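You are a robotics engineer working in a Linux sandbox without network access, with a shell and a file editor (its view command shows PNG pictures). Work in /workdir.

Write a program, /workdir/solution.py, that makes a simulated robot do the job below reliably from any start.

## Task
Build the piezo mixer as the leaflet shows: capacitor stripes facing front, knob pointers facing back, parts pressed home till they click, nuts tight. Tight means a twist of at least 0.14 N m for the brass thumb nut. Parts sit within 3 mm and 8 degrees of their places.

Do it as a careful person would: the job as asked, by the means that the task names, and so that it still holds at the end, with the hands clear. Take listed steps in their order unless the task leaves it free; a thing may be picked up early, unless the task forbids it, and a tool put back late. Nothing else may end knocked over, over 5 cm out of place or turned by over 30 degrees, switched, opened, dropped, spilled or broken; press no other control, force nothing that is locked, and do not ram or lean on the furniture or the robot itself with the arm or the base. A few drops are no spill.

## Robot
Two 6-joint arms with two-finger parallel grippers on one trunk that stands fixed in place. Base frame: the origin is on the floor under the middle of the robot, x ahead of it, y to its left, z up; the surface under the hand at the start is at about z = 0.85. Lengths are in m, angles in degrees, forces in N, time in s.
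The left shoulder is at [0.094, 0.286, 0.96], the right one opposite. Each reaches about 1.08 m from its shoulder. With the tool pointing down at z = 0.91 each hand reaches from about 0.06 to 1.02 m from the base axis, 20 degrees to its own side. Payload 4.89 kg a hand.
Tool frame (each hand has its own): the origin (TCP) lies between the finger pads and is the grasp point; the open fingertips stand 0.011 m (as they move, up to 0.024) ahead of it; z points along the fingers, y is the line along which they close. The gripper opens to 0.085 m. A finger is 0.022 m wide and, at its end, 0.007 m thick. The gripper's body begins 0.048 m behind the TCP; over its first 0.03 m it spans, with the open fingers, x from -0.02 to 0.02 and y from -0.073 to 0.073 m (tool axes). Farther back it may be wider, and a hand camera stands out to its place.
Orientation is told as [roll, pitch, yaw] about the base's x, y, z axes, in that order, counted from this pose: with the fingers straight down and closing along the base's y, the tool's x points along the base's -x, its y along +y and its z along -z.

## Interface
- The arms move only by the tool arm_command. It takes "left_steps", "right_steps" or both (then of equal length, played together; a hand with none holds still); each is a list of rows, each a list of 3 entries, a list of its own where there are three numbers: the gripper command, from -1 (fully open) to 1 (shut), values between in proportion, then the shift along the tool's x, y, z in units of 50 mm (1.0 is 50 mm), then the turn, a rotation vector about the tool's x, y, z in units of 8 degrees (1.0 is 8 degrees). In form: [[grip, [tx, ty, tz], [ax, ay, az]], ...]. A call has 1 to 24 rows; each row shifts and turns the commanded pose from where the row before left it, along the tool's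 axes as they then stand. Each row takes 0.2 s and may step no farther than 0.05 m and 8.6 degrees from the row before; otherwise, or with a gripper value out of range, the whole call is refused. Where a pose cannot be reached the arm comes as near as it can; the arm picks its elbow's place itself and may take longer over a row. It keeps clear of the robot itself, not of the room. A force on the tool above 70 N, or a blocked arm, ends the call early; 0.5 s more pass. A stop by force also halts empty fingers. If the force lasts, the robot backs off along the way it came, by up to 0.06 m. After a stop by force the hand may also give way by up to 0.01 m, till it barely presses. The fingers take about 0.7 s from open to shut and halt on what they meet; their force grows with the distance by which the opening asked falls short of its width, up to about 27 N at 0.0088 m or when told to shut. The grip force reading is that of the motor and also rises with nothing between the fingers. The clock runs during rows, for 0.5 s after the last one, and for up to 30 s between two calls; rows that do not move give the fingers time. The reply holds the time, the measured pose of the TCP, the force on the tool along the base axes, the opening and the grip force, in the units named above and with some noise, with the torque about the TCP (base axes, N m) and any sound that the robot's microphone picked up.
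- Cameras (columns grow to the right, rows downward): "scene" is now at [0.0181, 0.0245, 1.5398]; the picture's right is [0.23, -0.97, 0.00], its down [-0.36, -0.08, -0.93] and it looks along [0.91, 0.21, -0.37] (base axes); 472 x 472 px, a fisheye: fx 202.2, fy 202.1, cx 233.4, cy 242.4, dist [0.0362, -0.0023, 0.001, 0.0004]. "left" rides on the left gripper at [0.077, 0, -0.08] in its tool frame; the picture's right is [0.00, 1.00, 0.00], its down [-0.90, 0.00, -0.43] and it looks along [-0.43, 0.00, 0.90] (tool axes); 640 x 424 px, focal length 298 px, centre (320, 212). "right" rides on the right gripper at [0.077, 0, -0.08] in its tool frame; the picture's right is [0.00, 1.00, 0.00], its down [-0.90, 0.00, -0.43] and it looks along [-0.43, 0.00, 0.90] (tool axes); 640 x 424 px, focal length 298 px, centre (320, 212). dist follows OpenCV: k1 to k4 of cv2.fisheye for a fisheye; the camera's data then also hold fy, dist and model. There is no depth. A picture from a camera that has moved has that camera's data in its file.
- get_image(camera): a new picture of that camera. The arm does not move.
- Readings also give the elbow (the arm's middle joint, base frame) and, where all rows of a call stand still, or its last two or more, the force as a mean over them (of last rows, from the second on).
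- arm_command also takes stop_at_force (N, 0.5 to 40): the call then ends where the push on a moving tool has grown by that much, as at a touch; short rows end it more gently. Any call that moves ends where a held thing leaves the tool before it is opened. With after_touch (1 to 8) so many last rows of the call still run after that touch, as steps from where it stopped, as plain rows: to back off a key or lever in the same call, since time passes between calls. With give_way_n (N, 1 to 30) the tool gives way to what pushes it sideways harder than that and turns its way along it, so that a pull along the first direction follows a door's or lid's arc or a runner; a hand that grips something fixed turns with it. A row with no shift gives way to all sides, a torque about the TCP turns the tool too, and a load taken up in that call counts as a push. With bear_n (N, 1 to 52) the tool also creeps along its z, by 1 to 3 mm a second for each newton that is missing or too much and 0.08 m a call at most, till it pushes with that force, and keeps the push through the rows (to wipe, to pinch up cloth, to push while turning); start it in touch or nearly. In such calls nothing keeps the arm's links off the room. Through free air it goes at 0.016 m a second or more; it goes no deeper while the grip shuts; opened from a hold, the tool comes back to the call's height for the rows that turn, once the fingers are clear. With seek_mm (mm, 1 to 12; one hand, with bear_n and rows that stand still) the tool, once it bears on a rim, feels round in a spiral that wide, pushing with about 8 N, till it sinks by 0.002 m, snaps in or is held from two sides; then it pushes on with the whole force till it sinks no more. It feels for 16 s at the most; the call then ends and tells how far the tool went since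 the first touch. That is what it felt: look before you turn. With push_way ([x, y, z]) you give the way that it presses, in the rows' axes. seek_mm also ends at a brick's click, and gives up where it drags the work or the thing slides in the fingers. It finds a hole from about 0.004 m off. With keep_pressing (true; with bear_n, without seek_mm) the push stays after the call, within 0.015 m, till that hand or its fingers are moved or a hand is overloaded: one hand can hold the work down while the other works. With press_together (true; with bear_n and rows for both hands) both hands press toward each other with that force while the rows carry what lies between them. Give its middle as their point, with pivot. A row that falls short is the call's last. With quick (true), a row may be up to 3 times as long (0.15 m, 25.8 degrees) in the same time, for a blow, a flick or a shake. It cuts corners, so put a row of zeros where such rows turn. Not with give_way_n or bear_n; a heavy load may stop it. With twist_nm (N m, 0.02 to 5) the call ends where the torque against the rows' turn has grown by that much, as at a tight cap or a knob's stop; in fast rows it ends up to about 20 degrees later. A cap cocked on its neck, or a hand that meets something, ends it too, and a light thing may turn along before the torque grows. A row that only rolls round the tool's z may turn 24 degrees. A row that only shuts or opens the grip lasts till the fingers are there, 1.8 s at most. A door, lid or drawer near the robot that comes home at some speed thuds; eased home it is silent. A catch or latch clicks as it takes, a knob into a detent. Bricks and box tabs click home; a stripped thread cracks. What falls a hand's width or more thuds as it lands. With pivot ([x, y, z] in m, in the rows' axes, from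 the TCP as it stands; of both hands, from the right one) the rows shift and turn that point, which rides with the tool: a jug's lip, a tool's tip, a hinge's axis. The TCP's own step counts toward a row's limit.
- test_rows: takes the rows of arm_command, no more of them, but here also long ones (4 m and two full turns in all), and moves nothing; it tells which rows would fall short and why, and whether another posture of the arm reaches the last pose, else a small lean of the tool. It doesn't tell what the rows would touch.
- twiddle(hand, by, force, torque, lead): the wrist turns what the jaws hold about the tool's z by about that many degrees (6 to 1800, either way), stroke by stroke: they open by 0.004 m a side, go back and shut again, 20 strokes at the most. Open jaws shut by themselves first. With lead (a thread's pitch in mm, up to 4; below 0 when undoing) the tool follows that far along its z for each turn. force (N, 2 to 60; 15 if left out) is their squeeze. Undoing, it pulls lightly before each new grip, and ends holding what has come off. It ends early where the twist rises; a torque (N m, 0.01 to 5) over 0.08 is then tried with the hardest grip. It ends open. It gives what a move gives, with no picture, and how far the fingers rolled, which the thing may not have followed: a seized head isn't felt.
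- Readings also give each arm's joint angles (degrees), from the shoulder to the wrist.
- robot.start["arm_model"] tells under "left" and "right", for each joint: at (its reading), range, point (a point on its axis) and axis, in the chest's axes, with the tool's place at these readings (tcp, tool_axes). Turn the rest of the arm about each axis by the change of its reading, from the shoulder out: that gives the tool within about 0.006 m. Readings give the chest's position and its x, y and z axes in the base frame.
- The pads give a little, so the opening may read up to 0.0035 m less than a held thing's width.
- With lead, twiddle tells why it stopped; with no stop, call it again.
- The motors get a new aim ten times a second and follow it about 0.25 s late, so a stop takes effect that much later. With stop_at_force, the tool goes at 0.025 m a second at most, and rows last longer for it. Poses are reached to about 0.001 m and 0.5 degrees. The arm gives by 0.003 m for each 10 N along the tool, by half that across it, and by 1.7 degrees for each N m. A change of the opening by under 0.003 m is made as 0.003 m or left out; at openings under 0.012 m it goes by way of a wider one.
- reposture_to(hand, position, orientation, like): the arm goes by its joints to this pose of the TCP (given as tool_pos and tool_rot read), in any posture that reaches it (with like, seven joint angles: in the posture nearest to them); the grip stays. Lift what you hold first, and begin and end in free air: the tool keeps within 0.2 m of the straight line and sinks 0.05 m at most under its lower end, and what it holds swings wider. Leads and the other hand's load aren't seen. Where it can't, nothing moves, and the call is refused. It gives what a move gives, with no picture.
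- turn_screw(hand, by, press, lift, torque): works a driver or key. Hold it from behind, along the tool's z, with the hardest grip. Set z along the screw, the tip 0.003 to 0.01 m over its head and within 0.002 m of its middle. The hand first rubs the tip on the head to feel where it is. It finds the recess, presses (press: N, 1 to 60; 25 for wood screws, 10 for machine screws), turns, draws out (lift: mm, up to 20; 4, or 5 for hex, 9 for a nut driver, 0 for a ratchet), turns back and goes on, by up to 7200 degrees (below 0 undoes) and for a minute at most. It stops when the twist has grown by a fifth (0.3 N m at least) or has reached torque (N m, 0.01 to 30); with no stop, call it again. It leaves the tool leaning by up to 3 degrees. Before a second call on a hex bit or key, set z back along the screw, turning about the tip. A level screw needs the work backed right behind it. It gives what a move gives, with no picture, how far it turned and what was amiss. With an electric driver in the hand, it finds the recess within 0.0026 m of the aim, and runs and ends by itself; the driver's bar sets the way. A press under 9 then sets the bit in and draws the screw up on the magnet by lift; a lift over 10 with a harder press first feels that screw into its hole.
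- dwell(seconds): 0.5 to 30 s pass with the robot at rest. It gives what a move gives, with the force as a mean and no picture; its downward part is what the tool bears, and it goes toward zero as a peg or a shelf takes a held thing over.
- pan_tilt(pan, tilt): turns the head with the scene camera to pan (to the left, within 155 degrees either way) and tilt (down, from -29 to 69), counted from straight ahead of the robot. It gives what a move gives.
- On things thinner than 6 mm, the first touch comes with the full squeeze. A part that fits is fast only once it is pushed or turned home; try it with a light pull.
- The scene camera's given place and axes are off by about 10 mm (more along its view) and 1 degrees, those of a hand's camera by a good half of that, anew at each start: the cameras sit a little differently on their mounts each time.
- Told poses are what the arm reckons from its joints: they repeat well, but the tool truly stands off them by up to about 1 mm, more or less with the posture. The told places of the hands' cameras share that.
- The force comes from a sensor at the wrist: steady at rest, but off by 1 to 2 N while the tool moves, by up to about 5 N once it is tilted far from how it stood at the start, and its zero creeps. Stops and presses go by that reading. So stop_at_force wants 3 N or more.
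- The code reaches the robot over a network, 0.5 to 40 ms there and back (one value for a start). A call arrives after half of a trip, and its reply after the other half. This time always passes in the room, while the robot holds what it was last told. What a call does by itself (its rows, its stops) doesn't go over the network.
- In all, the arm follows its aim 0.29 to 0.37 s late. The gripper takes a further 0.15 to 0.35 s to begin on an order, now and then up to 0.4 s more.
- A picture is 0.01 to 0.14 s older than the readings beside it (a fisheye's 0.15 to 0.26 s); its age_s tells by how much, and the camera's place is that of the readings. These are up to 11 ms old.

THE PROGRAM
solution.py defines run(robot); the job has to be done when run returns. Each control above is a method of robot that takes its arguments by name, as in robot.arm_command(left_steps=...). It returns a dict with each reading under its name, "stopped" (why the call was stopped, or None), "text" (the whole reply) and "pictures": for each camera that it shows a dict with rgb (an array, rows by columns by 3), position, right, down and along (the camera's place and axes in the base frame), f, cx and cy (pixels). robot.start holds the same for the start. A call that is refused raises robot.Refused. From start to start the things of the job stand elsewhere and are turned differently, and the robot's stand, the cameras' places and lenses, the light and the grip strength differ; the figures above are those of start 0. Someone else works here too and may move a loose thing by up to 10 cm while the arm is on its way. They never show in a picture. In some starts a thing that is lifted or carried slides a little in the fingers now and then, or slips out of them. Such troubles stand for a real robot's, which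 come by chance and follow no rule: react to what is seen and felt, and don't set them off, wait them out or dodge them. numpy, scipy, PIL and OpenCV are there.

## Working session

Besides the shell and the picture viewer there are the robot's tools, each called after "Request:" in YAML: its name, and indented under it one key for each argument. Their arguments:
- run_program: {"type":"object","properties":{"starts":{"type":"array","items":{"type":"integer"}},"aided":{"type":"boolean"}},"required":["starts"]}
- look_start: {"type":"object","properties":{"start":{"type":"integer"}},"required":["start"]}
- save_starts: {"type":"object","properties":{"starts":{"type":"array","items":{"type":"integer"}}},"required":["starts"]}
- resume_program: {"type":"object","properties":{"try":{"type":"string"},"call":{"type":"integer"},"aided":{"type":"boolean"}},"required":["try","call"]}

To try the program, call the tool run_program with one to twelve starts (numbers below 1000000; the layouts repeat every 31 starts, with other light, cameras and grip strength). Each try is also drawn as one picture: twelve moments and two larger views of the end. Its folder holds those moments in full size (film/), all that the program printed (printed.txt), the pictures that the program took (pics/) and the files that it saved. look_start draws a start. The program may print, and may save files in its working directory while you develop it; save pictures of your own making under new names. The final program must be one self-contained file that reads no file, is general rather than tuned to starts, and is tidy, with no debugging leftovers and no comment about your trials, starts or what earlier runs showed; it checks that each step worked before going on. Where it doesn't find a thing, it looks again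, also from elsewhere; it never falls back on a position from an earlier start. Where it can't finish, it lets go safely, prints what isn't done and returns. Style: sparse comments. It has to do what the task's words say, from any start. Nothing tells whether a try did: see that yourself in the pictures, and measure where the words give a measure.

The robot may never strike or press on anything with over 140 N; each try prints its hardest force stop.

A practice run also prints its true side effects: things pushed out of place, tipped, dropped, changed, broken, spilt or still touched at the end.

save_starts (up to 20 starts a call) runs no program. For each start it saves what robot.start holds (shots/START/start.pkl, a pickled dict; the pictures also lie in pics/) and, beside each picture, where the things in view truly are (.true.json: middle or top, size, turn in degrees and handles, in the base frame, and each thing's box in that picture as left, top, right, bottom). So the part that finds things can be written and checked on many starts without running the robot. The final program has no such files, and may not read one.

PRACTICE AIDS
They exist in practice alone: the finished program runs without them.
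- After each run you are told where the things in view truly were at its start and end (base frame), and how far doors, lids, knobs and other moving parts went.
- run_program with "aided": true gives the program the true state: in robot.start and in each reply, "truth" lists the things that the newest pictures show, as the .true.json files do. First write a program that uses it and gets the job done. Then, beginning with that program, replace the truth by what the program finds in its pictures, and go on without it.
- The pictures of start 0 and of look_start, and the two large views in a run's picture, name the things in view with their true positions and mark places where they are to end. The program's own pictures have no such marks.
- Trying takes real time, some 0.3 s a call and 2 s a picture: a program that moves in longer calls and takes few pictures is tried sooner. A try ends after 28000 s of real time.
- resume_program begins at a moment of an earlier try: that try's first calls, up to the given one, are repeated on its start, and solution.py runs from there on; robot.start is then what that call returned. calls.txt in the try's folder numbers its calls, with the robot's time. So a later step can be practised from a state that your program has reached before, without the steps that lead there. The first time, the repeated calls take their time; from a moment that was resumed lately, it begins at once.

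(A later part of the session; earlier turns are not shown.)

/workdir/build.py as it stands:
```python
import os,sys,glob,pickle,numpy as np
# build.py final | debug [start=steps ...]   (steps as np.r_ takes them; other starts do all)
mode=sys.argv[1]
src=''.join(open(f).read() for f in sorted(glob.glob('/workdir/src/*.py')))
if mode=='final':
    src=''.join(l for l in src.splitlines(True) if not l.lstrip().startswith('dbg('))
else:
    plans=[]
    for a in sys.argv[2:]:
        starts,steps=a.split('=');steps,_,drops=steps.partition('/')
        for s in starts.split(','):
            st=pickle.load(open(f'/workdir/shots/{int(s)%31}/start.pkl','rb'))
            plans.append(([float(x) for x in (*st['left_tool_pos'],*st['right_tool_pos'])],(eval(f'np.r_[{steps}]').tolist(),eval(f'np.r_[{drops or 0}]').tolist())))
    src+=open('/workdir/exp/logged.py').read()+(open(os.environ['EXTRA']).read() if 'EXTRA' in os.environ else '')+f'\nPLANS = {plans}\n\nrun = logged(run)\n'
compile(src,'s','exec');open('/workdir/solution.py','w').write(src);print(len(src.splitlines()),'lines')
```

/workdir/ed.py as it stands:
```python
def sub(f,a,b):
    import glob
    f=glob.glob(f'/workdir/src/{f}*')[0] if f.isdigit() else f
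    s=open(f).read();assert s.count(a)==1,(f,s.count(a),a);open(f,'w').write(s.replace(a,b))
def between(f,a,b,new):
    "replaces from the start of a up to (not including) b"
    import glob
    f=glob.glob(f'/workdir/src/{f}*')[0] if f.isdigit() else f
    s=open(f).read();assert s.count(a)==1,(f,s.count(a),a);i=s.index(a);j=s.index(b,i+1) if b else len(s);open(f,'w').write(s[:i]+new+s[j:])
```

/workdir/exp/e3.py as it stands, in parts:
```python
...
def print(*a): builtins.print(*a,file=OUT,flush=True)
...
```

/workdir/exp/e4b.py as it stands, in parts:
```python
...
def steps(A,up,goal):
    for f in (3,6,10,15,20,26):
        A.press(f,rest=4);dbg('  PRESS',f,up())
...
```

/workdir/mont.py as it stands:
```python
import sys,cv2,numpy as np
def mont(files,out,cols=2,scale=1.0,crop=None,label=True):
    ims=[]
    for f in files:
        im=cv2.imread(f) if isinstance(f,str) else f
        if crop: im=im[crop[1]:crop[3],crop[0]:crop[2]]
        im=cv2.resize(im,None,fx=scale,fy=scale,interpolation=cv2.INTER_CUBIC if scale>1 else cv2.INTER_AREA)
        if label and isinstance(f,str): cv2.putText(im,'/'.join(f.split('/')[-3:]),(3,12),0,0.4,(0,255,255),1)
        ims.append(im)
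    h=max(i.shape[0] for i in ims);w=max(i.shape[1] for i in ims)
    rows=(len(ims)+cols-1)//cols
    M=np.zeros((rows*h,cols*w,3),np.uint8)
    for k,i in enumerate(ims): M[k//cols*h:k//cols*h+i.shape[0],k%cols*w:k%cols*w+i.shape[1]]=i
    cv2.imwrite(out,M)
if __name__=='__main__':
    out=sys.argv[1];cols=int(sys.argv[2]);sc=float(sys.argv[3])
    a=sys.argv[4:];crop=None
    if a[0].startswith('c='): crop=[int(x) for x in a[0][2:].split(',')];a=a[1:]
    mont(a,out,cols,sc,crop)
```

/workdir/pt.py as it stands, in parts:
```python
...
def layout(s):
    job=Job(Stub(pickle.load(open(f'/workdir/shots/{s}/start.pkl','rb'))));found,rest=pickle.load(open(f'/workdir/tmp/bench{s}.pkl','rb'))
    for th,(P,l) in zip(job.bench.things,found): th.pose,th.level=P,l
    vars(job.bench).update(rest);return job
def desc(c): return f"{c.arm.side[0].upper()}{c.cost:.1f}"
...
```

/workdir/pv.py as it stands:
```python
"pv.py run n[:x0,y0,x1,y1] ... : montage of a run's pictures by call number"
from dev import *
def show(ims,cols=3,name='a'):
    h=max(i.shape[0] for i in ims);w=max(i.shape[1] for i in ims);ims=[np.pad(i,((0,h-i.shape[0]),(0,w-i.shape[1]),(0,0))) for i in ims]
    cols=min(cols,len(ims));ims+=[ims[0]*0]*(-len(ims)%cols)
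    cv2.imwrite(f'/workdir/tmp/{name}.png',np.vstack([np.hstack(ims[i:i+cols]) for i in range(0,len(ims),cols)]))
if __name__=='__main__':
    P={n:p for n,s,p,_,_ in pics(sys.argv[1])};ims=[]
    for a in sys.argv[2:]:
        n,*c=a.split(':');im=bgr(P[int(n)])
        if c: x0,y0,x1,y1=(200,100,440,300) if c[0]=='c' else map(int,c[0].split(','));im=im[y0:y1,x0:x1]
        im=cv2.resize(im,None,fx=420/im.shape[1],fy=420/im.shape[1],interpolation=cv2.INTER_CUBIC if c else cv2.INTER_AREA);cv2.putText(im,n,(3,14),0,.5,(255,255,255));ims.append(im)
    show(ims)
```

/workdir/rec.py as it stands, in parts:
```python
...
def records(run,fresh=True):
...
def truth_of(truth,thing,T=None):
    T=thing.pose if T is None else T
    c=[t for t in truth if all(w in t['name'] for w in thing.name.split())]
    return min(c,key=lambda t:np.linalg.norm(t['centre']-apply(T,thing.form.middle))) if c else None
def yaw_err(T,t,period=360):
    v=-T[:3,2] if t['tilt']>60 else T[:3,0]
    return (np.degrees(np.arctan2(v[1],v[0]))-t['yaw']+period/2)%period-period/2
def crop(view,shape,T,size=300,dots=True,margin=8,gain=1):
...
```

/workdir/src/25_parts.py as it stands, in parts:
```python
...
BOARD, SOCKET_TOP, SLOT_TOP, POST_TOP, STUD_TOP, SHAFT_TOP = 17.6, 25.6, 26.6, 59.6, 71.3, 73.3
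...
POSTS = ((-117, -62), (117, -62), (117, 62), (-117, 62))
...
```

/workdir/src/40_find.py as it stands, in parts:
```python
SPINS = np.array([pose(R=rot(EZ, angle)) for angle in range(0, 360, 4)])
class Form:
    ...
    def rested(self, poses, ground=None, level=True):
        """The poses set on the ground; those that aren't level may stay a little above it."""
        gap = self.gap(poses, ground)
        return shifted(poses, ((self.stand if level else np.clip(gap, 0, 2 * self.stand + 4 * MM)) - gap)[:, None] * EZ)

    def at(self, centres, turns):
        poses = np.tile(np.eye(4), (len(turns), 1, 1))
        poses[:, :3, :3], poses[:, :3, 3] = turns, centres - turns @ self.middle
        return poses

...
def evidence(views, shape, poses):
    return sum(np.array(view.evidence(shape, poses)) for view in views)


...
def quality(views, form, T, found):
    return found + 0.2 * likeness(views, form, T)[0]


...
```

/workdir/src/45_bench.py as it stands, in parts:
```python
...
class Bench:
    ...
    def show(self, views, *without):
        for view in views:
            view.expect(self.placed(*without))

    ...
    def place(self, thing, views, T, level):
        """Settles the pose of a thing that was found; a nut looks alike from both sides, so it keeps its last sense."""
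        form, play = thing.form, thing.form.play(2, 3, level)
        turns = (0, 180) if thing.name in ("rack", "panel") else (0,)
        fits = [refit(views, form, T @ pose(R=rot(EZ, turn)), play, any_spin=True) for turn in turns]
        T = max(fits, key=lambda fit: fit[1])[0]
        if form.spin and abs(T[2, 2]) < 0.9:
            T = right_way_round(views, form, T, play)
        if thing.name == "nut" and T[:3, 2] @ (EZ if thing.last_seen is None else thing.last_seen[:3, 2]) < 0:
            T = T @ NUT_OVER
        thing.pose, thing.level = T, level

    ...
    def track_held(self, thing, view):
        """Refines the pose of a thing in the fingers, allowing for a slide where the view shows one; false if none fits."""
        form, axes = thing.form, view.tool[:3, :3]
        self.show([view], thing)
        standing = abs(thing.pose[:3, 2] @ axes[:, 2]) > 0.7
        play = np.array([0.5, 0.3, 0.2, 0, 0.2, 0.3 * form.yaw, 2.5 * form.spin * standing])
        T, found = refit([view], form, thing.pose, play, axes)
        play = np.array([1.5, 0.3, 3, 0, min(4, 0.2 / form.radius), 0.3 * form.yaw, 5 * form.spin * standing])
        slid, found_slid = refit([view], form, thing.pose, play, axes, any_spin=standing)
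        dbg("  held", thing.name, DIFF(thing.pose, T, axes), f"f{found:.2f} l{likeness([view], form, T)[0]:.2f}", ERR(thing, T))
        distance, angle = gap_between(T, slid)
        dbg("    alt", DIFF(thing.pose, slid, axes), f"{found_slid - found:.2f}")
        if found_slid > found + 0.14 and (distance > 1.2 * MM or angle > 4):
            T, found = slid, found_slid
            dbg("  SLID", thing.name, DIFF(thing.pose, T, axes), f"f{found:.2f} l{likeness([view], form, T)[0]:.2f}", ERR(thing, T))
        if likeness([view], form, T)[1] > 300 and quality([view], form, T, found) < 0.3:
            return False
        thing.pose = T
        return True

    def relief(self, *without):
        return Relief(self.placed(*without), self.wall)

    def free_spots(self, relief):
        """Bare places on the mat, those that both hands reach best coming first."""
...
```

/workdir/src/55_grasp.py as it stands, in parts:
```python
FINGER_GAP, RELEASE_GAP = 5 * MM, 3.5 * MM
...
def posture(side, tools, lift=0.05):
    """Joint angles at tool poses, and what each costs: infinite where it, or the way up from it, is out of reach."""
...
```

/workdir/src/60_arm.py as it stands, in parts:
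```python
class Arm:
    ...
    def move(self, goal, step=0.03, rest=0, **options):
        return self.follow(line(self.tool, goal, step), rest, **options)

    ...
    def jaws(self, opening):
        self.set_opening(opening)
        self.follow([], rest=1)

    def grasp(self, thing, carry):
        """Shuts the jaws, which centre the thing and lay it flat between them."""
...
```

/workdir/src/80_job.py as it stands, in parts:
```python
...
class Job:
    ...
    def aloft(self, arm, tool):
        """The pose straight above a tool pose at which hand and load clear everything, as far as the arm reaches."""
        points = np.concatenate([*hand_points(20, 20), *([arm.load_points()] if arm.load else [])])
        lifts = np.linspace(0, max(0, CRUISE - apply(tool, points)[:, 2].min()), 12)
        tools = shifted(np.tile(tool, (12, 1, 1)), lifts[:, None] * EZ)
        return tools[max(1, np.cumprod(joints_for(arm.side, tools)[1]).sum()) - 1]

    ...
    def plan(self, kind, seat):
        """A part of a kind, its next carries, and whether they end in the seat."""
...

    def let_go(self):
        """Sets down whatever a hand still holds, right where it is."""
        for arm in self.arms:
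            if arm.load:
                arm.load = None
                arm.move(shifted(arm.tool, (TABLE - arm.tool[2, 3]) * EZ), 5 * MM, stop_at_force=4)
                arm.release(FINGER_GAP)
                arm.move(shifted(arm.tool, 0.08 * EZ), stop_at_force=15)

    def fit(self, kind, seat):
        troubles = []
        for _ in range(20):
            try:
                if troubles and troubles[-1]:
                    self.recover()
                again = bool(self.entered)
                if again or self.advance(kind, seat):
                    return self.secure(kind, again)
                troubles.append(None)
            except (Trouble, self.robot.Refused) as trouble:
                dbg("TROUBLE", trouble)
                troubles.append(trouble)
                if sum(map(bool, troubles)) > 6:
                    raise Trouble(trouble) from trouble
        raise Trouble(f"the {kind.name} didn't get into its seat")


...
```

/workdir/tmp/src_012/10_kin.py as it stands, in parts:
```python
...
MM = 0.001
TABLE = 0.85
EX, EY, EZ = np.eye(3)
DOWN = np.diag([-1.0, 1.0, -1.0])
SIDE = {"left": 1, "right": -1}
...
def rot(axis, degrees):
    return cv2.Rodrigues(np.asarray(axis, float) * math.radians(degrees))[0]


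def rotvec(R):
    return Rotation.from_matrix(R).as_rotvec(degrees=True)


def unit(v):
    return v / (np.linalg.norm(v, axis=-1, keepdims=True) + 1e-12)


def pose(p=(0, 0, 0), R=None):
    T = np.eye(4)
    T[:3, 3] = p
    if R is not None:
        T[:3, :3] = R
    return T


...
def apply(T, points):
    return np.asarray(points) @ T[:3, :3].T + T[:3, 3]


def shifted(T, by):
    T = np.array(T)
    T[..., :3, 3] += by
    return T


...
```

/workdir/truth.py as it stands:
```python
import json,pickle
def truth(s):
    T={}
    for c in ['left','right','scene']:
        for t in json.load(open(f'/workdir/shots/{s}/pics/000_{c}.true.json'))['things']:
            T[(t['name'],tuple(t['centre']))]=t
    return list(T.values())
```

```bash
cd /workdir && cat src/25_parts.py; cat rec.py; cat tmp/k9.py; cat sm.py
```

```text
# Shapes in mm. The chassis' x runs to the mixer's right, its y to the back; z starts at the table.
COLOURS = ("red", "yellow", "green", "blue")
CHANNEL_X = dict(zip(COLOURS, (-80, -44, -8, 28)))
BOARD, SOCKET_TOP, SLOT_TOP, POST_TOP, STUD_TOP, SHAFT_TOP = 17.6, 25.6, 26.6, 59.6, 71.3, 73.3
CAP_SOCKETS = ((8, 52), (50, 52))
MODULE_SOCKET = (82, 12)
BATTERY_BAY = (-62, 52)
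POSTS = ((-117, -62), (117, -62), (117, 62), (-117, 62))
SHAFTS = {**{c: (x, -46) for c, x in CHANNEL_X.items()}, "black": (74, -36)}
ACROSS = pose(R=np.array([EY, EZ, EX]).T)
NUT_OVER = pose(10 * MM * EZ, rot(EX, 180))
LENS = pose((0.077, 0, -0.08), np.array([[0, -0.9031, -0.4295], [1, 0, 0], [0, -0.4295, 0.9031]]))


def chassis_solids():
    solids = [box(0, 0, 260, 150, 0, 14, "black"), box(0, 0, 250, 140.3, 16, BOARD, "board"),
              box(0, -73.5, 260, 3, 14, 35, "black")]
    for colour, x in CHANNEL_X.items():
        solids += [box(x, 0, 10.2, 40, BOARD, SLOT_TOP, "black"), patch(x, -27.5, 14, 7, BOARD, colour),
                   patch(x, 0, 1.8, 30, SLOT_TOP, "black")]
    for x, y in CAP_SOCKETS:
        solids += [box(x, y, 24.2, 24.2, BOARD, SOCKET_TOP, "white")]
        solids += [spot(x, y + dy, 2.3, SOCKET_TOP, "black") for dy in (-5, 5)]
    x, y = MODULE_SOCKET
    solids += [box(x, y, 30.3, 30.3, BOARD, SOCKET_TOP, "white")]
    solids += [spot(x + dx, y + dy, 2.3, SOCKET_TOP, "black") for dx in (-9, 9) for dy in (-9, 9)]
    x, y = BATTERY_BAY
    for end in (-1, 1):
        solids += [box(x + 25.8 * end, y, 2, 31, BOARD, 24.4, "black")]
        solids += [box(x + 20 * end, y + dy, 12, 2, BOARD, 24.4, "black") for dy in (-14.6, 14.6)]
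    solids += [box(x + 27.6, y, 1.4, 22, BOARD, 33.6, "steel")]
    for x, y in POSTS:
        solids += [drum(x, y, 11, BOARD, POST_TOP, "brass", 6), drum(x, y, 4.5, POST_TOP, STUD_TOP, "steel")]
    for x, y in SHAFTS.values():
        solids += [box(x, y, 13, 13, BOARD, 49.4, "teal"), drum(x, y, 8, 49.4, 62, "steel"),
                   drum(x, y, 5.8, 62, SHAFT_TOP, "steel"), box(x, -64, 16, 16, BOARD, 33.6, "black")]
    return solids


def panel_solids():
    solids = [box(0, 0, 260.2, 150, 0.4, 2, "grey"), box(0, 6, 53, 29.9, 2, 21.6, "black"),
              patch(0, 6, 48.3, 26.3, 21.6, "cream")]
    solids += [spot(x, y, 6, 2, "black") for x, y in POSTS]
    solids += [spot(x, y, 10.6, 2, "black") for x, y in SHAFTS.values()]
    return solids + [patch(x, -66, 20, 6, 2, colour) for colour, x in CHANNEL_X.items()]


def battery_solids():
    return [box(-6.8, 0, 31.6, 26.2, 0.1, 16.9, "teal"), box(15.75, 0, 13.5, 26.2, 0.1, 16.9, "white"),
            box(24.5, 0, 3, 18, 5.5, 11.5, "steel", seen=False)]


def capacitor_solids():
    """The stripe faces -y; z starts at the can's foot."""
    arc = [(11 * math.sin(a), -11 * math.cos(a)) for a in np.radians(np.linspace(-32, 32, 5))]
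    return [drum(0, 0, 21.2, 0, 24, "purple"), Solid([*arc, (4.5, -7.2), (-4.5, -7.2)], 0.3, 24.9, "white"),
            spot(0, 0, 17.2, 24.9, "lid"),
            drum(0, -5, 1.8, -7, 0, "pin", seen=False), drum(0, 5, 1.8, -7, 0, "pin", seen=False)]


def module_solids():
    pins = [drum(x, y, 1.8, -7, 0, "brass", seen=False) for x in (-9, 9) for y in (-9, 9)]
    return [box(0, 0, 27.7, 27.7, 0.5, 16, "orange"), *pins]


def card_solids(colour):
    """The faces lie along x; z starts at the collar's foot."""
    return [box(0, 0, 11.55, 34, 6.7, 27.85, colour), box(0, 0, 8.5, 38.6, 0, 2.9, "black"),
            box(0, 0, 1.6, 39, 2.2, 26.8, "board"), box(0, 0, 1.6, 29.4, -7.1, 1, "contacts")]


def nut_solids():
    hole = spot(0, 0, 5.5, 10, "black")
    return [drum(0, 0, 20, 0, 10, "brass"), hole, hole.moved(NUT_OVER)]


def knob_solids(colour, across):
    """The pointer faces +y."""
    return [drum(0, 0, across, 0, 14.5, colour), drum(0, 0, across - 1.4, 12, 15.55, colour),
            patch(0, across / 4 - 0.1, 2.5, across / 2 + 0.2, 15.7, "white"), box(0, across / 2 - 0.6, 2.5, 2, 2, 15.6, "white"),
            drum(0, 0, 6, -0.05, 1, "black", seen=False)]


def rack_solids():
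    slits = [patch(x, 41.5, 2, 30, 14, "black") for x in (-49.5, -16.5, 16.5, 49.5)]
    return [box(0, 0, 136, 124, 0, 3, "pink"), box(0, -35.5, 136, 53, 3, 14, "pink"), box(0, 41, 136, 42, 3, 14, "pink"), *slits]


def finger_reach(opening):
    """How far the fingertips stand ahead of the TCP."""
    return (np.sqrt(57.5**2 - (opening / MM / 2 - 5.5) ** 2) - 33) * MM


def fingertip_solids(opening):
    half, tip = opening / MM / 2, finger_reach(opening) / MM
    corner = [(6 + 5 * math.cos(a), tip - 5 + 5 * math.sin(a)) for a in np.radians((0, 30, 60, 90))]
    outline = [(-11, tip - 37.5), (11, tip - 37.5), *corner, *[(-x, z) for x, z in corner[::-1]]]
    upright = pose(R=rot(EX, 90))
    layers = ((half, half + 1.4), (half + 1.4, half + 6.6))
    return [Solid(outline, *sorted((s * a, s * b)), "pad", at=upright) for s in (-1, 1) for a, b in layers]


def finger_solids(opening, shut=None):
    """Both fingers with their links, as they sweep from opening to shut; the first four are the fingertips."""
    shut = opening if shut is None else shut
    inner, half, tip, back = shut / MM / 2, opening / MM / 2, finger_reach(shut) / MM, finger_reach(opening) / MM
    layers = ((11, [(inner, back - 38), (half + 8, back - 38), (half + 7, tip), (inner, tip)]),
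              (10, [(half + 6, back - 47), (half + 31, back - 47), (half + 10, back - 13), (half + 6, back - 10)]),
              (14, [(inner, back - 51), (half + 32, back - 57), (half + 31, back - 47), (half + 22, back - 33),
                    (inner, back - 37)]),
              (20, [(6, -90), (62, -90), (max(62, half + 31), -72), (half + 31, back - 54), (inner, back - 50),
                    (6, -70)]))
    return [Solid(hull(np.array(outline) * (s, 1)), -width, width, "pad", at=ACROSS)
            for width, outline in layers for s in (-1, 1)]


def body_solids():
    return [box(0, 0, 60, 76, -142, -68, "pad"), drum(0, 0, 78, -150, -90, "pad"), box(-38, 0, 26, 32, -117, -78, "pad"),
            box(0, 0, 30, 30, -28, 2, "pad", at=LENS), box(55, 0, 60, 16, -125, -95, "pad")]
"replay of recorded Bench calls"
from dev import *
from pv import show
import dev
class _U(pickle.Unpickler):
    def persistent_load(s,n): return globals()[n] if n!='robot' else None
Form.by_marks=None
_K={k.name:k for k,_ in leaflet_steps()}
def records(run,fresh=True):
    d=glob.glob(f'/workdir/runs/{run}')[0]
    R=_U(open(d+'/recs.pkl','rb')).load();C=calls(run)
    out=[]
    for n,name,b,args,truth in R:
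        def full(a):
            if isinstance(a,tuple) and a and a[0]=='view':
                p=C[a[1]][2]['pictures'][a[2]];v=View(p,a[6],a[3],a[4]) if len(a)>6 else View(p,pose(p['position'],np.stack([p['right'],p['down'],p['along']],1))@inv(LENS),LENS@a[3],a[4]);v.hands=a[5];v.n=a[1];v.side=a[2];return v
            return [full(x) for x in a] if isinstance(a,list) else a
        if fresh:
            for t in b.things:
                if t.name in _K: t.form=_K[t.name].form
        out.append((n,name,b,(lambda args=args,full=full:[full(a) for a in args]),truth,args[0].name if isinstance(args[0],Thing) else None))
    return out
def truth_of(truth,thing,T=None):
    T=thing.pose if T is None else T
    c=[t for t in truth if all(w in t['name'] for w in thing.name.split())]
    return min(c,key=lambda t:np.linalg.norm(t['centre']-apply(T,thing.form.middle))) if c else None
def yaw_err(T,t,period=360):
    v=-T[:3,2] if t['tilt']>60 else T[:3,0]
    return (np.degrees(np.arctan2(v[1],v[0]))-t['yaw']+period/2)%period-period/2
def crop(view,shape,T,size=300,dots=True,margin=8,gain=1):
    px=view.project(apply(T,shape.outer));c=(px.min(0)+px.max(0))/2;h=np.ptp(px,axis=0).max()/2+margin;s=size/2/h
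    M=np.array([[s,0,size/2-.5-s*c[0]],[0,s,size/2-.5-s*c[1]]])
    im=cv2.warpAffine(np.clip(view.rgb[:,:,::-1]*gain,0,255).astype('u1'),M,(size,size),flags=cv2.INTER_CUBIC)
    if dots:
        idx=view.edge_samples(shape,T)
        for u,v in view.project(apply(T,shape.edges[idx,:3]))@M[:,:2].T+M[:,2]: cv2.circle(im,(int(round(u)),int(round(v))),1,(255,0,255),-1)
    cv2.putText(im,str(view.n),(3,14),0,.5,(255,255,255))
    return im
if __name__=='__main__':
    ims=[]
    for run in sys.argv[2:]:
      for n,name,b,args,truth,tn in records(run):
        if tn and sys.argv[1] in tn:
            a=args();t=a[0];v=a[1] if name=='track_held' else a[1][0]
            try: getattr(b,name)(*a)
            except Trouble as e: print(n,e)
            if t.pose is not None: ims.append(crop(v,t.form.shape,t.pose))
    show(ims[:20],5)
def job_at(run,call):
    "the Job as it was at the last record up to a call"
    import rec
    r=[r for r in records(run) if r[0]<=call][-1];n,name,b,args,truth,tn=r
    try: getattr(b,name)(*args())
    except Trouble: pass
    job=Job(Stub(calls(run)[0][2]));job.bench=b;job.mixer=b.things[0];job.kinds={k.form:k for k in _K.values()}
    return job,truth
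def plan_at(run,call,step):
    job,truth=job_at(run,call);k,seat=leaflet_steps()[step];t=time.time()
    try:
        thing,route,final=job.plan(_K[k.name],seat)
        print(call,thing.name,final,[(c.arm.side,round(float(c.cost),1),c.loose,(thing.pose@c.grasp)[:3,2].round(1),c.end[2,:3].round(1)) for c in route],round(time.time()-t,1),'s')
    except Trouble as e: print(call,e,round(time.time()-t,1),'s')
    return job
from rec import *
import rec,dev
L=[]
def dbg2(*a): L.append(a)
dev.dbg=dbg2;dev.DIFF=lambda A,B,axes=np.eye(3):np.r_[axes.T @ (B[:3, 3] - A[:3, 3]) / MM, axes.T @ rotvec(B[:3, :3] @ A[:3, :3].T)].round(1)
for run in sys.argv[1:]:
    for n,name,b,args,truth,tn in records(run):
        if name=='track_held' and 'knob' not in tn:
            a=args();t=a[0];L.clear();T0=t.pose
            try: b.track_held(*a)
            except Trouble as e: print(run,n,e,L[0][3],likeness([a[1]],t.form,T0)[1]);continue
            if float(L[1][2])>0.05:
                tr=truth_of(truth,t)
                print(run[-2:],n,tn,L[0][3],'alt',L[1][1][[0,2,4]],L[1][2],'SLID' if len(L)>2 else '', np.round((apply(T0,t.form.middle)-tr['centre'])*1000,1) if tr else '',tr and tr['tilt'],round(np.degrees(np.arccos(T0[2,2].clip(-1,1)))))
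"sm.py runprefix : one-paragraph summary of each debug run"
import sys,glob,re
for d in sorted(glob.glob(f'/workdir/runs/{sys.argv[1]}*'),key=lambda d:int(d.split('start')[1])):
    out=[];cur=None;t=0
    for l in open(d+'/out.txt'):
        m=re.match(r'#(\d+) t([\d.]+)',l)
        if m: n,t=m[1],float(m[2])
        if l.startswith('====='):
            if cur is not None: cur.append(f'{t-t0:.0f}s')
            w=l.split()[1:-2];cur=[w[0][:3]+(w[1][0] if len(w)>1 else '')+':'];out.append(cur);t0=t
        elif cur is None: continue
        elif l.startswith('plan'): cur.append(''.join(x[0].upper()+y for x,y in re.findall(r"'(left|right)', (?:np.float64\()?([\d.]+)",l))+('' if 'True' in l else '~'))
        elif l.startswith('TROUBLE'): cur.append(f'!!#{n} {l[8:].strip()}!!')
        elif l.startswith('  SLID'): cur.append('slid')
        elif l.startswith('DOUBT'): cur.append('doubt-'+l.split()[1])
        elif l.startswith('  pressed') and 'False' in l and cur[0][:3] not in('nut','pan'): cur.append('noclick')
        elif l.startswith('  tapped'): cur.append('tap'+l.split()[1][0])
        elif l.startswith('  seated') and 'knob' in l: cur.append('y'+re.search(r'(-?[\d.]+) *\] f',l)[1])
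        elif l.startswith('Traceback'): cur.append('CRASH')
        elif 'seek_mm' in l: cur.append('sk')
    print(d.split('start')[1],f'[{t:.0f}s]',' | '.join(' '.join(c) for c in out if len(c)>3 or len(c[1])>8 or not c[-1][:-1].isdigit() or int(c[-1][:-1])>110 or c[0][:3]=='nut' and int(c[-1][:-1])>95))
```

```bash
cd /workdir && export OMP_NUM_THREADS=1 PYTHONPATH=/workdir:$PYTHONPATH && python build.py debug && cat dev.py && cat > tmp/flip.py <<'E'
from pt import *
for s in map(int,sys.argv[1:]):
    job=layout(s)
    kind,seat=job.steps[9]
    nuts=[t for t in job.bench.things if t.form is kind.form]
    for t in nuts[1:]: job.bench.things.remove(t)
    th=nuts[0]
    spot=job.bench.free_spots(job.bench.relief(th))[0]
    th.pose=th.form.rested(th.form.at(spot,np.array([rot(EX,180)])))[0]
    for i in range(5):
        t0=time.time()
        try: thing,route,final=job.plan(kind,seat)
        except Trouble as e: print(s,e);break
        c=route[0]
        print(s,i,final,desc(c),c.loose,'up',thing.pose[2,:3].round(2),'->',c.end[2,:3].round(2),'toolz',(thing.pose@c.grasp)[:3,2].round(2),(c.end@c.grasp)[:3,2].round(2),'w',c.width,'grasp',(c.grasp[:3,3]/MM).round(1),round(time.time()-t0,1))
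        if final: break
        e=c.end
        if c.loose:
            up=e[2,:3]
            # settle to nearest rest
            lv=max([EZ,-EZ,unit(up*(1,1,0))],key=up.dot)
            e=th.form.rested(th.form.at(apply(e,th.form.middle),(e[:3,:3]@Rotation.align_vectors(up,lv)[0].as_matrix())[None]))[0]
        th.pose=e
E
python tmp/flip.py 0 5
```

```text
2210 lines
import glob,sys,pickle,time
for _f in sorted(glob.glob('/workdir/src/*.py')): exec(compile(open(_f).read(),_f,'exec'))
from ld import load,bgr,calls,pics
from mont import mont
np.set_printoptions(precision=2,suppress=True,linewidth=160)
def draw(view,items,scale=3,crop=True,margin=15,gain=None):
    im=view.rgb[:,:,::-1]
    im=np.clip(im*(gain or 1),0,255).astype('u1')
    im=cv2.resize(im,None,fx=scale,fy=scale,interpolation=cv2.INTER_CUBIC);A=[]
    for shape,T in items:
        idx=view.edge_samples(shape,T);px=view.project(apply(T,shape.edges[idx,:3]));A.append(px)
        for u,v in (px+.5)*scale-.5: cv2.circle(im,(int(round(u)),int(round(v))),0 if scale<3 else 1,(255,0,255),-1)
    A=np.concatenate(A)
    if crop and len(A):
        a=np.maximum((A.min(0)-margin)*scale,0).astype(int);b=((A.max(0)+margin)*scale).astype(int);im=im[a[1]:b[1],a[0]:b[0]]
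    return im
def fitdims(views,Ts,solids,which,reach=1.5,step=1.0):
    """per solid: refit bounding extents; prints new (cx,cy,w,d,low,high)"""
    for it,r in enumerate((reach*2,reach,reach,reach*.6)):
        sh=Shape(solids,step,20);N={i:[np.eye(6)*1e7,np.zeros(6),0] for i in which}
        for v,T in zip(views,Ts):
            idx=v.edge_samples(sh,T)
            if len(idx)<5: continue
            off,w,J=v.match(sh,T,idx,r);w=w/(1+(off/(.6*r))**2)**2
            for i in which:
                m=sh.edge_of[idx]==i;s=solids[i]
                Jl=J[m,:3]@(inv(v.camera)@T@s.at)[:3,:3];P=apply(inv(s.at),sh.edges[idx[m],:3])
                lo=np.r_[s.outline.min(0),s.low];hi=np.r_[s.outline.max(0),s.high];t=(P-lo)/(hi-lo)
                if s.flat: t[:,2]=1
                K=np.c_[Jl*(1-t),Jl*t];N[i][0]+=K.T*w[m]@K;N[i][1]+=K.T@(w[m]*off[m]);N[i][2]+=w[m].sum()
        for i in which:
            s=solids[i];d=np.linalg.solve(N[i][0],N[i][1]);lo=np.r_[s.outline.min(0),s.low];hi=np.r_[s.outline.max(0),s.high]
            l2,h2=lo+d[:3],hi+d[3:]
            if s.flat: l2[2]=h2[2]-.05*MM
            s.outline=l2[:2]+(s.outline-lo[:2])/(hi-lo)[:2]*(h2-l2)[:2];s.low,s.high=l2[2],h2[2]
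    for i in which:
        s=solids[i];lo,hi=s.outline.min(0)/MM,s.outline.max(0)/MM
        print(i,s.paint,'c',((lo+hi)/2).round(1),'s',(hi-lo).round(1),'z',round(s.low/MM,1),round(s.high/MM,1),'n',int(N[i][2]))
def dbg(*a):
    if VERBOSE: print(*a)
VERBOSE=False
ERR=DIFF=lambda *a:""
class Stub:
    def __init__(s,start): s.start=start
def views_of(run,skip_start=True):
    """[(call number, side, View, readings, truth)] with calibrated mounts"""
    C=calls(run);arms={h:Arm(Stub(C[0][2]),h) for h in SIDE}
    for a in arms.values(): a.calibrate()
    out=[]
    for n,s,p,last,t in pics(run):
        if n==0 and skip_start: continue
        arms[s].read(last);v=arms[s].view(p);v.known=list(v.hands);out.append((n,s,v,last,t))
    return out
def true_pose(t,shape):
    n=t['name'];R=rot(EZ,t['yaw'])
    if 'card' in n:
        if abs(t['tilt']-90)>1: return None
        R=R@np.array([EZ,EY,-EX]).T
    elif t['tilt']>1: return None
    return pose(np.array(t['centre'])-R@shape.middle,R)
def solids_for(n):
    w=n.split()
    return (chassis_solids() if 'chassis' in n else panel_solids() if 'panel' in n else battery_solids() if 'battery' in n else capacitor_solids() if 'capac' in n else module_solids() if 'module' in n else card_solids(w[0]) if 'card' in n else nut_solids() if 'nut' in n else knob_solids('black' if 'black' in n else w[0]) if 'knob' in n else None)
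def all_truth(run):
    T={}
    for name,k,r in calls(run):
        for t in r.get('truth') or []: T.setdefault((t['name'],*np.round(np.array(t['centre'][:2])/.008)),t)
    return list(T.values())
0 0 False L5.8 True up [ 0.  0. -1.] -> [ 0.66 -0.66 -0.34] toolz [-0.11 -0.13 -0.98] [ 0.87 -0.02 -0.5 ] w 0.02 grasp [  4.1  -4.9 -19.2] 0.3
0 1 False R4.2 True up [ 0.71 -0.71  0.  ] -> [ 0.24 -0.24  0.94] toolz [-0.5  -0.   -0.87] [ 0.64  0.   -0.77] w 0.02 grasp [ 14.6 -14.6  18.3] 0.2
0 2 True R0.8 False up [-0.  0.  1.] -> [-0.  0.  1.] toolz [ 0. -0. -1.] [ 0.  0. -1.] w 0.02 grasp [ 0.  -0.  26.3] 0.1
5 0 False R4.8 True up [ 0.  0. -1.] -> [ 0.66 -0.66 -0.34] toolz [-0.49 -0.41 -0.77] [ 0.31  0.39 -0.86] w 0.02 grasp [  9.1  -7.7 -18.5] 0.4
5 1 False R4.8 True up [ 0.71 -0.71  0.  ] -> [ 0.24 -0.24  0.94] toolz [-0.38 -0.32 -0.87] [ 0.42  0.49 -0.76] w 0.021 grasp [ 15.9 -14.1  20. ] 0.4
5 2 True R0.8 False up [-0.  0.  1.] -> [0. 0. 1.] toolz [ 0.  0. -1.] [ 0. -0. -1.] w 0.02 grasp [ 0.  -0.  26.3] 0.1
```

```bash
cd /workdir && export OMP_NUM_THREADS=1 PYTHONPATH=/workdir:$PYTHONPATH && timeout 500 python tmp/k9.py 017_start2 017_start14 2>&1 | cut -c1-150
```

```text
t2 48 battery f0.68 l1.49 alt [ 0.6 -0.9  1.3] 0.11  [ 1.4  0.1 -0.2] 2 0
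t2 74 capacitor f0.62 l1.25 alt [-1.   0.5 -1.4] 0.07  [-1.7 -0.9 -0.3] 0 0
t2 76 capacitor f0.61 l0.17 alt [-1.1  0.7 -1.3] 0.08  [-1.4 -0.3 -0.2] 0 0
t2 81 capacitor f0.41 l0.62 alt [-3.2 -0.6 -4.6] 0.22 SLID [-1.  -0.9 -3.8] 10 1
t2 121 capacitor f0.56 l0.37 alt [-0.5 -1.5  1. ] 0.14  [-4.2 -1.6 -1.5] 90 90
t2 135 capacitor f0.52 l1.18 alt [ -2.7 -22.9  59.8] 0.10  [-2.2 -4.1 -1.7] 135 45
t2 139 capacitor f0.53 l0.77 alt [ -3.1 -22.3  59. ] 0.08  [-1.1  1.1 -4.8] 179 0
t2 147 capacitor f0.52 l-0.50 alt [ -2.9 -27.3  57.2] 0.08  [ -1.   -0.5 -11. ] 180 0
14 24 battery f0.40 l0.75 alt [-0.3  3.   3.5] 0.34 SLID [ 0.5 -0.2  1.9] 2 0
14 33 battery f0.72 l1.24 alt [ 0.6 -1.2 -0.2] 0.12  [-0.  -1.1 -1. ] 3 1
14 87 capacitor f0.50 l-0.61 alt [ 1.3 -1.2  2.9] 0.14  [-0.1  0.3 -0.8] 7 4
14 104 capacitor f0.65 l0.58 alt [-0.5  1.  -3.1] 0.07  [-0.2 -0.1 -0.2] 90 90
14 107 capacitor f0.71 l0.80 alt [-0.   0.8 -2.9] 0.07  [0.6 0.  0. ] 45 45
14 186 capacitor f0.37 l0.08 alt [ 1.1 -4.2  7.3] 0.29 SLID [ 1.3  0.6 -5.1] 13 0
14 189 capacitor f0.42 l0.13 alt [ 0.1  1.4 -3.5] 0.14 SLID [-0.2  0.1  0.2] 16 0
14 191 capacitor f0.55 l0.02 alt [-1.5 -0.9 -7.9] 0.13  [-1.1 -0.7 -0.5] 12 0
14 193 capacitor f0.56 l0.35 alt [-1.  -1.4 -7.5] 0.09  [-1.5  0.1 -0. ] 12 0
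14 196 capacitor f0.56 l-0.10 alt [-1.3 -1.2 -8.1] 0.10  [-1.1 -0.4 -0.3] 13 0
14 198 capacitor f0.56 l0.49 alt [-1.4 -1.3 -8.4] 0.12  [-1.5 -0.3 -1. ] 12 0
14 268 capacitor f0.39 l-0.49 alt [-0.4 -2.7  1.3] 0.06  [ 2.6  0.8 -4.9] 19 1
14 293 capacitor f0.69 l0.95 alt [-0.1 -0.6  1.5] 0.07  [-0.8  0.9 -0.4] 90 90
14 307 capacitor f0.67 l-1.38 alt [-1.6  0.4 -2.3] 0.12  [ 0.1  2.1 -0.3] 47 45
14 314 capacitor f0.62 l0.25 alt [-1.   0.2 -1.9] 0.06  [0.1 2.1 1.8] 2 0
14 317 capacitor f0.63 l0.49 alt [-1.2  0.3 -2.2] 0.08  [-0.2  2.3  2.2] 2 0
14 323 capacitor f0.43 l-0.77 alt [-0.1 -1.  -6. ] 0.06  [-0.3  5.  -2.3] 25 2
14 350 capacitor f0.57 l1.05 alt [ 0.  -1.8  2. ] 0.09  [-0.   0.4 -0.2] 90 90
14 444 module f0.67 l1.69 alt [-0.8  1.3  0.5] 0.07  [-0.3  0.8 -0.5] 0 0
14 447 module f0.64 l1.77 alt [-1.   1.5  0.1] 0.18 SLID [-0.1 -0.4 -0.4] 0 0
14 461 module f0.71 l1.83 alt [-0.7  0.9 -0.2] 0.07  [ 0.3  0.4 -0.5] 0 0
14 464 module f0.72 l1.93 alt [-0.6  0.8 -0.4] 0.08  [ 0.2 -0.3  0.2] 0 0
14 482 red card f0.77 l1.09 alt [-0.1 -0.3 -1.6] 0.07  [ 0.4  0.6 -0.2] 90 90
14 485 red card f0.78 l1.44 alt [-0.3  0.4  1.8] 0.07  [ 0.9 -0.2 -0.5] 90 90
14 701 panel f0.14 l1.09 alt [-3.4  1.9 -0.1] 0.12  [-10.2  -1.    7.3] 34 0
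```

```bash
cd /workdir && export OMP_NUM_THREADS=1 PYTHONPATH=/workdir:$PYTHONPATH && cat src/10_kin.py | sed -n 1,124p | tail -75; cat truth.py; cat > tmp/reach.py <<'E'
from dev import *
from truth import truth
for s in range(31):
    T=truth(s)
    c=[t for t in (T.values() if isinstance(T,dict) else T) if 'chassis' in t['name']][0]
    M=pose((*c['centre'][:2],TABLE),rot(EZ,c['yaw']))
    out=[]
    for p in POSTS:
        at=apply(M,np.r_[p,POST_TOP+1.7+26.3]*MM)
        best=None
        for side in SIDE:
            tools=np.array([pose(at,rot(EZ,y)@DOWN) for y in range(0,360,30)])
            # margin: how far outward can it move
            sh=np.array([0.06,0.42*SIDE[side],0]);d=unit((at-sh)*(1,1,0))
            m=-1
            for k in range(0,100,5):
                q,cost=posture(side,shifted(tools,k*MM*d))
                if np.isfinite(cost).any(): m=k
                else: break
            best=max(best or -1,m)
        out.append(best)
    if min(out)<60: print(s,c['centre'],c['yaw'],out)
E
python tmp/reach.py
```

```text
def shifted(T, by):
    T = np.array(T)
    T[..., :3, 3] += by
    return T


def gap_between(A, B):
    """How far apart two poses are, in m and degrees."""
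    return np.linalg.norm(A[:3, 3] - B[:3, 3]), np.linalg.norm(rotvec(A[:3, :3].T @ B[:3, :3]))


def line(A, B, step=0.04, turn=7.5):
    """Poses from A (left out) to B."""
    distance, angle = gap_between(A, B)
    count = max(1, math.ceil(distance / step), math.ceil(angle / turn))
    axis = rotvec(A[:3, :3].T @ B[:3, :3])
    return [pose(A[:3, 3] + t * (B[:3, 3] - A[:3, 3]), A[:3, :3] @ rot(axis, t)) for t in np.arange(1, count + 1) / count]


def dot(a, b):
    return (a * b).sum(-1)


def shoulder(side):
    return np.array([0.06, 0.42 * SIDE[side], 0.96])


def joints_for(side, T):
    """Joint angles (degrees) of tool poses, and whether each lies in range."""
    s = SIDE[side]
    T = np.asarray(T).reshape(-1, 4, 4)
    x, z = T[:, :3, 0], T[:, :3, 2]
    wrist = T[:, :3, 3] - 0.242 * z - shoulder(side)
    r = np.maximum(np.hypot(wrist[:, 0], wrist[:, 1]), 0.135)
    head = np.arctan2(wrist[:, 1], wrist[:, 0]) + s * np.arcsin(0.134 / r)
    out = np.stack([np.cos(head), np.sin(head), 0 * head], 1)
    across = np.cross(EZ, out)
    link = unit(np.cross(z, across))
    a, b = dot(wrist - 0.1 * link, out), (wrist - 0.1 * link)[:, 2]
    elbow = np.arccos(np.clip((a * a + b * b - 0.425**2 - 0.392**2) / (2 * 0.425 * 0.392), -1, 1))
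    lift = np.arctan2(a, b) - np.arctan2(0.392 * np.sin(elbow), 0.425 + 0.392 * np.cos(elbow))
    bend = lift + elbow + np.pi / 2 - np.arctan2(dot(link, out), link[:, 2])
    bend = (bend + 1.35) % (2 * np.pi) - 1.35
    swing = np.pi / 2 + np.arcsin(np.clip(s * dot(z, across), -1, 1))
    spin = s * np.arctan2(dot(np.cross(link, x), z), -dot(link, x))
    q = np.degrees(np.stack([-s * head, lift, elbow, bend, swing, spin], 1))
    return q, ((q > JOINT_LOW) & (q < JOINT_HIGH)).all(1) & (r > 0.2)


def chain(side, q):
    """Tool poses and the corner points of the arm at joint angles."""
    s = SIDE[side]
    q = np.radians(np.asarray(q, float).reshape(-1, 6))
    head = -s * q[:, 0]
    out = np.stack([np.cos(head), np.sin(head), 0 * head], 1)
    across = np.cross(EZ, out)

    def leaning(angle):
        return out * np.sin(angle)[:, None] + EZ * np.cos(angle)[:, None]

    inward = -s * across
    top = shoulder(side) + 0.138 * inward
    elbow = top + 0.425 * leaning(q[:, 1])
    fore = elbow - 0.131 * inward
    fore_end = fore + 0.392 * leaning(q[:, 1] + q[:, 2])
    knee = fore_end + 0.127 * inward
    link = leaning(q[:, 1] + q[:, 2] + np.pi / 2 - q[:, 3])
    wrist = knee + 0.1 * link
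    z = np.cross(across, link) * np.sin(q[:, 4:5]) + inward * np.cos(q[:, 4:5])
    x = -link * np.cos(q[:, 5:]) + s * np.cross(z, link) * np.sin(q[:, 5:])
    T = np.tile(np.eye(4), (len(q), 1, 1))
    T[:, :3] = np.stack([x, np.cross(z, x), z, wrist + 0.242 * z], -1)
    return T, np.stack([top, elbow, fore, fore_end, knee, wrist], 1)
import json,pickle
def truth(s):
    T={}
    for c in ['left','right','scene']:
        for t in json.load(open(f'/workdir/shots/{s}/pics/000_{c}.true.json'))['things']:
            T[(t['name'],tuple(t['centre']))]=t
    return list(T.values())
3 [0.727, 0.167, 0.887] -88.0 [95, 95, 55, 95]
12 [0.77, 0.175, 0.887] -90.0 [95, 95, 25, 95]
14 [0.77, 0.175, 0.887] -90.0 [95, 95, 25, 95]
21 [0.779, 0.183, 0.887] -90.0 [95, 95, 20, 85]
28 [0.761, 0.174, 0.887] -88.0 [95, 95, 30, 95]
```

```bash
cd /workdir && export OMP_NUM_THREADS=1 PYTHONPATH=/workdir:$PYTHONPATH && cat > tmp/e1.py <<'E'
from ed import *
sub('45','min(4, 0.2 / form.radius)','min(7, 0.13 / form.radius)')
sub('45','T = max(fits, key=lambda fit: fit[1])[0]','T = max(fits, key=lambda fit: quality(views, form, *fit))[0]')
between('80','    def let_go(self):','    def fit(self','''    def let_go(self):
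        """Sets down whatever a hand still holds, right where it is, and lifts both hands clear."""
        for arm in self.arms:
            if arm.load:
                arm.load = None
                arm.move(shifted(arm.tool, (TABLE - arm.tool[2, 3]) * EZ), 5 * MM, stop_at_force=4)
            if arm.grip > 0.99:
                arm.jaws(arm.opening + 2 * FINGER_GAP)
            arm.move(self.aloft(arm, arm.tool), stop_at_force=15)

''')
E
cat ed.py; python tmp/e1.py; grep -n -A14 "def let_go" src/80_job.py
cat > tmp/k10.py <<'E'
from rec import *
import rec,dev
L=[]
def dbg2(*a): L.append(a)
dev.dbg=dbg2;dev.DIFF=lambda A,B,axes=np.eye(3):np.r_[axes.T @ (B[:3, 3] - A[:3, 3]) / MM, axes.T @ rotvec(B[:3, :3] @ A[:3, :3].T)].round(1)
N=0
for run in sys.argv[1:]:
    for n,name,b,args,truth,tn in records(run):
        if name=='track_held' and 'capac' in tn:
            a=args();t=a[0];L.clear();T0=t.pose
            if T0[2,2]<0.9: continue
            ok=b.track_held(*a);N+=1
            tr=truth_of(truth,t)
            if len(L)>2 or not ok or tr and 3<tr['tilt']<60:
                print(run[-2:],n,ok,L[0][3],'alt',L[1][1][[0,2,4,5]],L[1][2],'SLID' if len(L)>2 else '', np.round((apply(t.pose,t.form.middle)-tr['centre'])*1000,1) if tr else '',tr and tr['tilt'],round(np.degrees(np.arccos(T0[2,2].clip(-1,1)))),'->',round(np.degrees(np.arccos(t.pose[2,2].clip(-1,1)))),'yaw',tr and round(yaw_err(t.pose,tr)))
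print(N)
E
(python tmp/k10.py 017_start2 017_start14 017_start5 017_start6 017_start7 > tmp/o1.txt 2>&1 &) ; python tmp/k10.py 017_start8 017_start10 017_start13 014_start9 014_start11 014_start12 > tmp/o2.txt 2>&1; sleep 20; cat tmp/o1.txt tmp/o2.txt
```

```text
def sub(f,a,b):
    import glob
    f=glob.glob(f'/workdir/src/{f}*')[0] if f.isdigit() else f
    s=open(f).read();assert s.count(a)==1,(f,s.count(a),a);open(f,'w').write(s.replace(a,b))
def between(f,a,b,new):
    "replaces from the start of a up to (not including) b"
    import glob
    f=glob.glob(f'/workdir/src/{f}*')[0] if f.isdigit() else f
    s=open(f).read();assert s.count(a)==1,(f,s.count(a),a);i=s.index(a);j=s.index(b,i+1) if b else len(s);open(f,'w').write(s[:i]+new+s[j:])
439:    def let_go(self):
440-        """Sets down whatever a hand still holds, right where it is, and lifts both hands clear."""
441-        for arm in self.arms:
442-            if arm.load:
443-                arm.load = None
444-                arm.move(shifted(arm.tool, (TABLE - arm.tool[2, 3]) * EZ), 5 * MM, stop_at_force=4)
445-            if arm.grip > 0.99:
446-                arm.jaws(arm.opening + 2 * FINGER_GAP)
447-            arm.move(self.aloft(arm, arm.tool), stop_at_force=15)
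448-
449-    def fit(self, kind, seat):
450-        troubles = []
451-        for _ in range(20):
452-            try:
453-                if troubles and troubles[-1]:
t2 81 True f0.41 l0.62 alt [-3.3 -1.9 -9.4 45.5] 0.31 SLID [ 0.2 -0.9 -1.2] 10 1 -> 11 yaw -39
14 87 True f0.48 l-0.66 alt [ 1.3 -1.1  3.1 -1.6] 0.15 SLID [-0.3  0.7  0.6] 7 4 -> 7 yaw 1
14 186 True f0.36 l0.09 alt [ 2.3 -4.6 10.8 -4.6] 0.35 SLID [ 0.7  0.4 -0.7] 13 0 -> 11 yaw -1
14 189 True f0.42 l0.13 alt [ -2.5   0.3 -14.4  -4.7] 0.33 SLID [ 0.   0.1 -0.2] 16 0 -> 14 yaw 1
14 191 True f0.55 l0.01 alt [ -2.8  -1.  -11.5  -0.2] 0.21 SLID [-0.2 -0.3  0.4] 12 0 -> 12 yaw 0
14 193 True f0.56 l0.35 alt [ -2.8  -1.2 -11.9   0. ] 0.20 SLID [-0.6  0.4  1.1] 12 0 -> 12 yaw 0
14 196 True f0.56 l-0.10 alt [ -2.5  -0.9 -10.6  -0. ] 0.19 SLID [-0.3 -0.3  0.6] 13 0 -> 11 yaw -1
14 198 True f0.56 l0.49 alt [ -2.7  -1.3 -11.6  -0. ] 0.20 SLID [-0.7 -0.2  0.2] 12 0 -> 12 yaw -1
14 268 True f0.39 l-0.50 alt [ 3.5 -3.4 16.2 -1.7] 0.25 SLID [ 1.6  0.5 -1.7] 19 1 -> 16 yaw -1
14 323 False f0.42 l-0.76 alt [ -2.1  -2.1 -11.4  -1.5] 0.11  [-0.3  5.  -2.3] 25 2 -> 2 yaw -12
t7 101 True f0.32 l-0.82 alt [ -0.3  -3.7   2.5 -10.7] 0.27 SLID [ 0.1 -0.9 -1.1] 6 0 -> 3 yaw 8
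63
36
```

```bash
cd /workdir && export OMP_NUM_THREADS=1 PYTHONPATH=/workdir:$PYTHONPATH && cat > tmp/k11.py <<'E'
from rec import *
ims=[]
for run,calls_ in (('017_start2',(76,81)),('017_start7',(101,)),('017_start14',(323,))):
  for n,name,b,args,truth,tn in records(run):
    if n in calls_ and name=='track_held':
        a=args();t=a[0];T0=t.pose
        ims.append(crop(a[1],t.form.shape,T0,dots=False,margin=25))
        b.track_held(*a)
        ims.append(crop(a[1],t.form.shape,t.pose,margin=25))
        e=evidence([a[1]],t.form.shape,t.pose@SPINS)
        print(n,(e[0]/e[1])[np.r_[-15:16:2]].round(2))
show(ims,4)
E
python tmp/k11.py
```

```text
76 [ 0.18  0.16  0.17  0.18  0.17  0.18  0.18  0.14  0.15  0.05 -0.02 -0.09 -0.21 -0.29 -0.42 -0.54]
81 [0.69 0.69 0.68 0.69 0.69 0.66 0.71 0.69 0.72 0.7  0.7  0.67 0.7  0.68 0.61 0.58]
101 [-0.66 -0.68 -0.68 -0.68 -0.67 -0.65 -0.65 -0.62 -0.64 -0.65 -0.68 -0.7  -0.73 -0.75 -0.77 -0.8 ]
323 [-0.64 -0.66 -0.69 -0.67 -0.69 -0.72 -0.74 -0.78 -0.77 -0.75 -0.78 -0.8  -0.77 -0.77 -0.78 -0.76]
```

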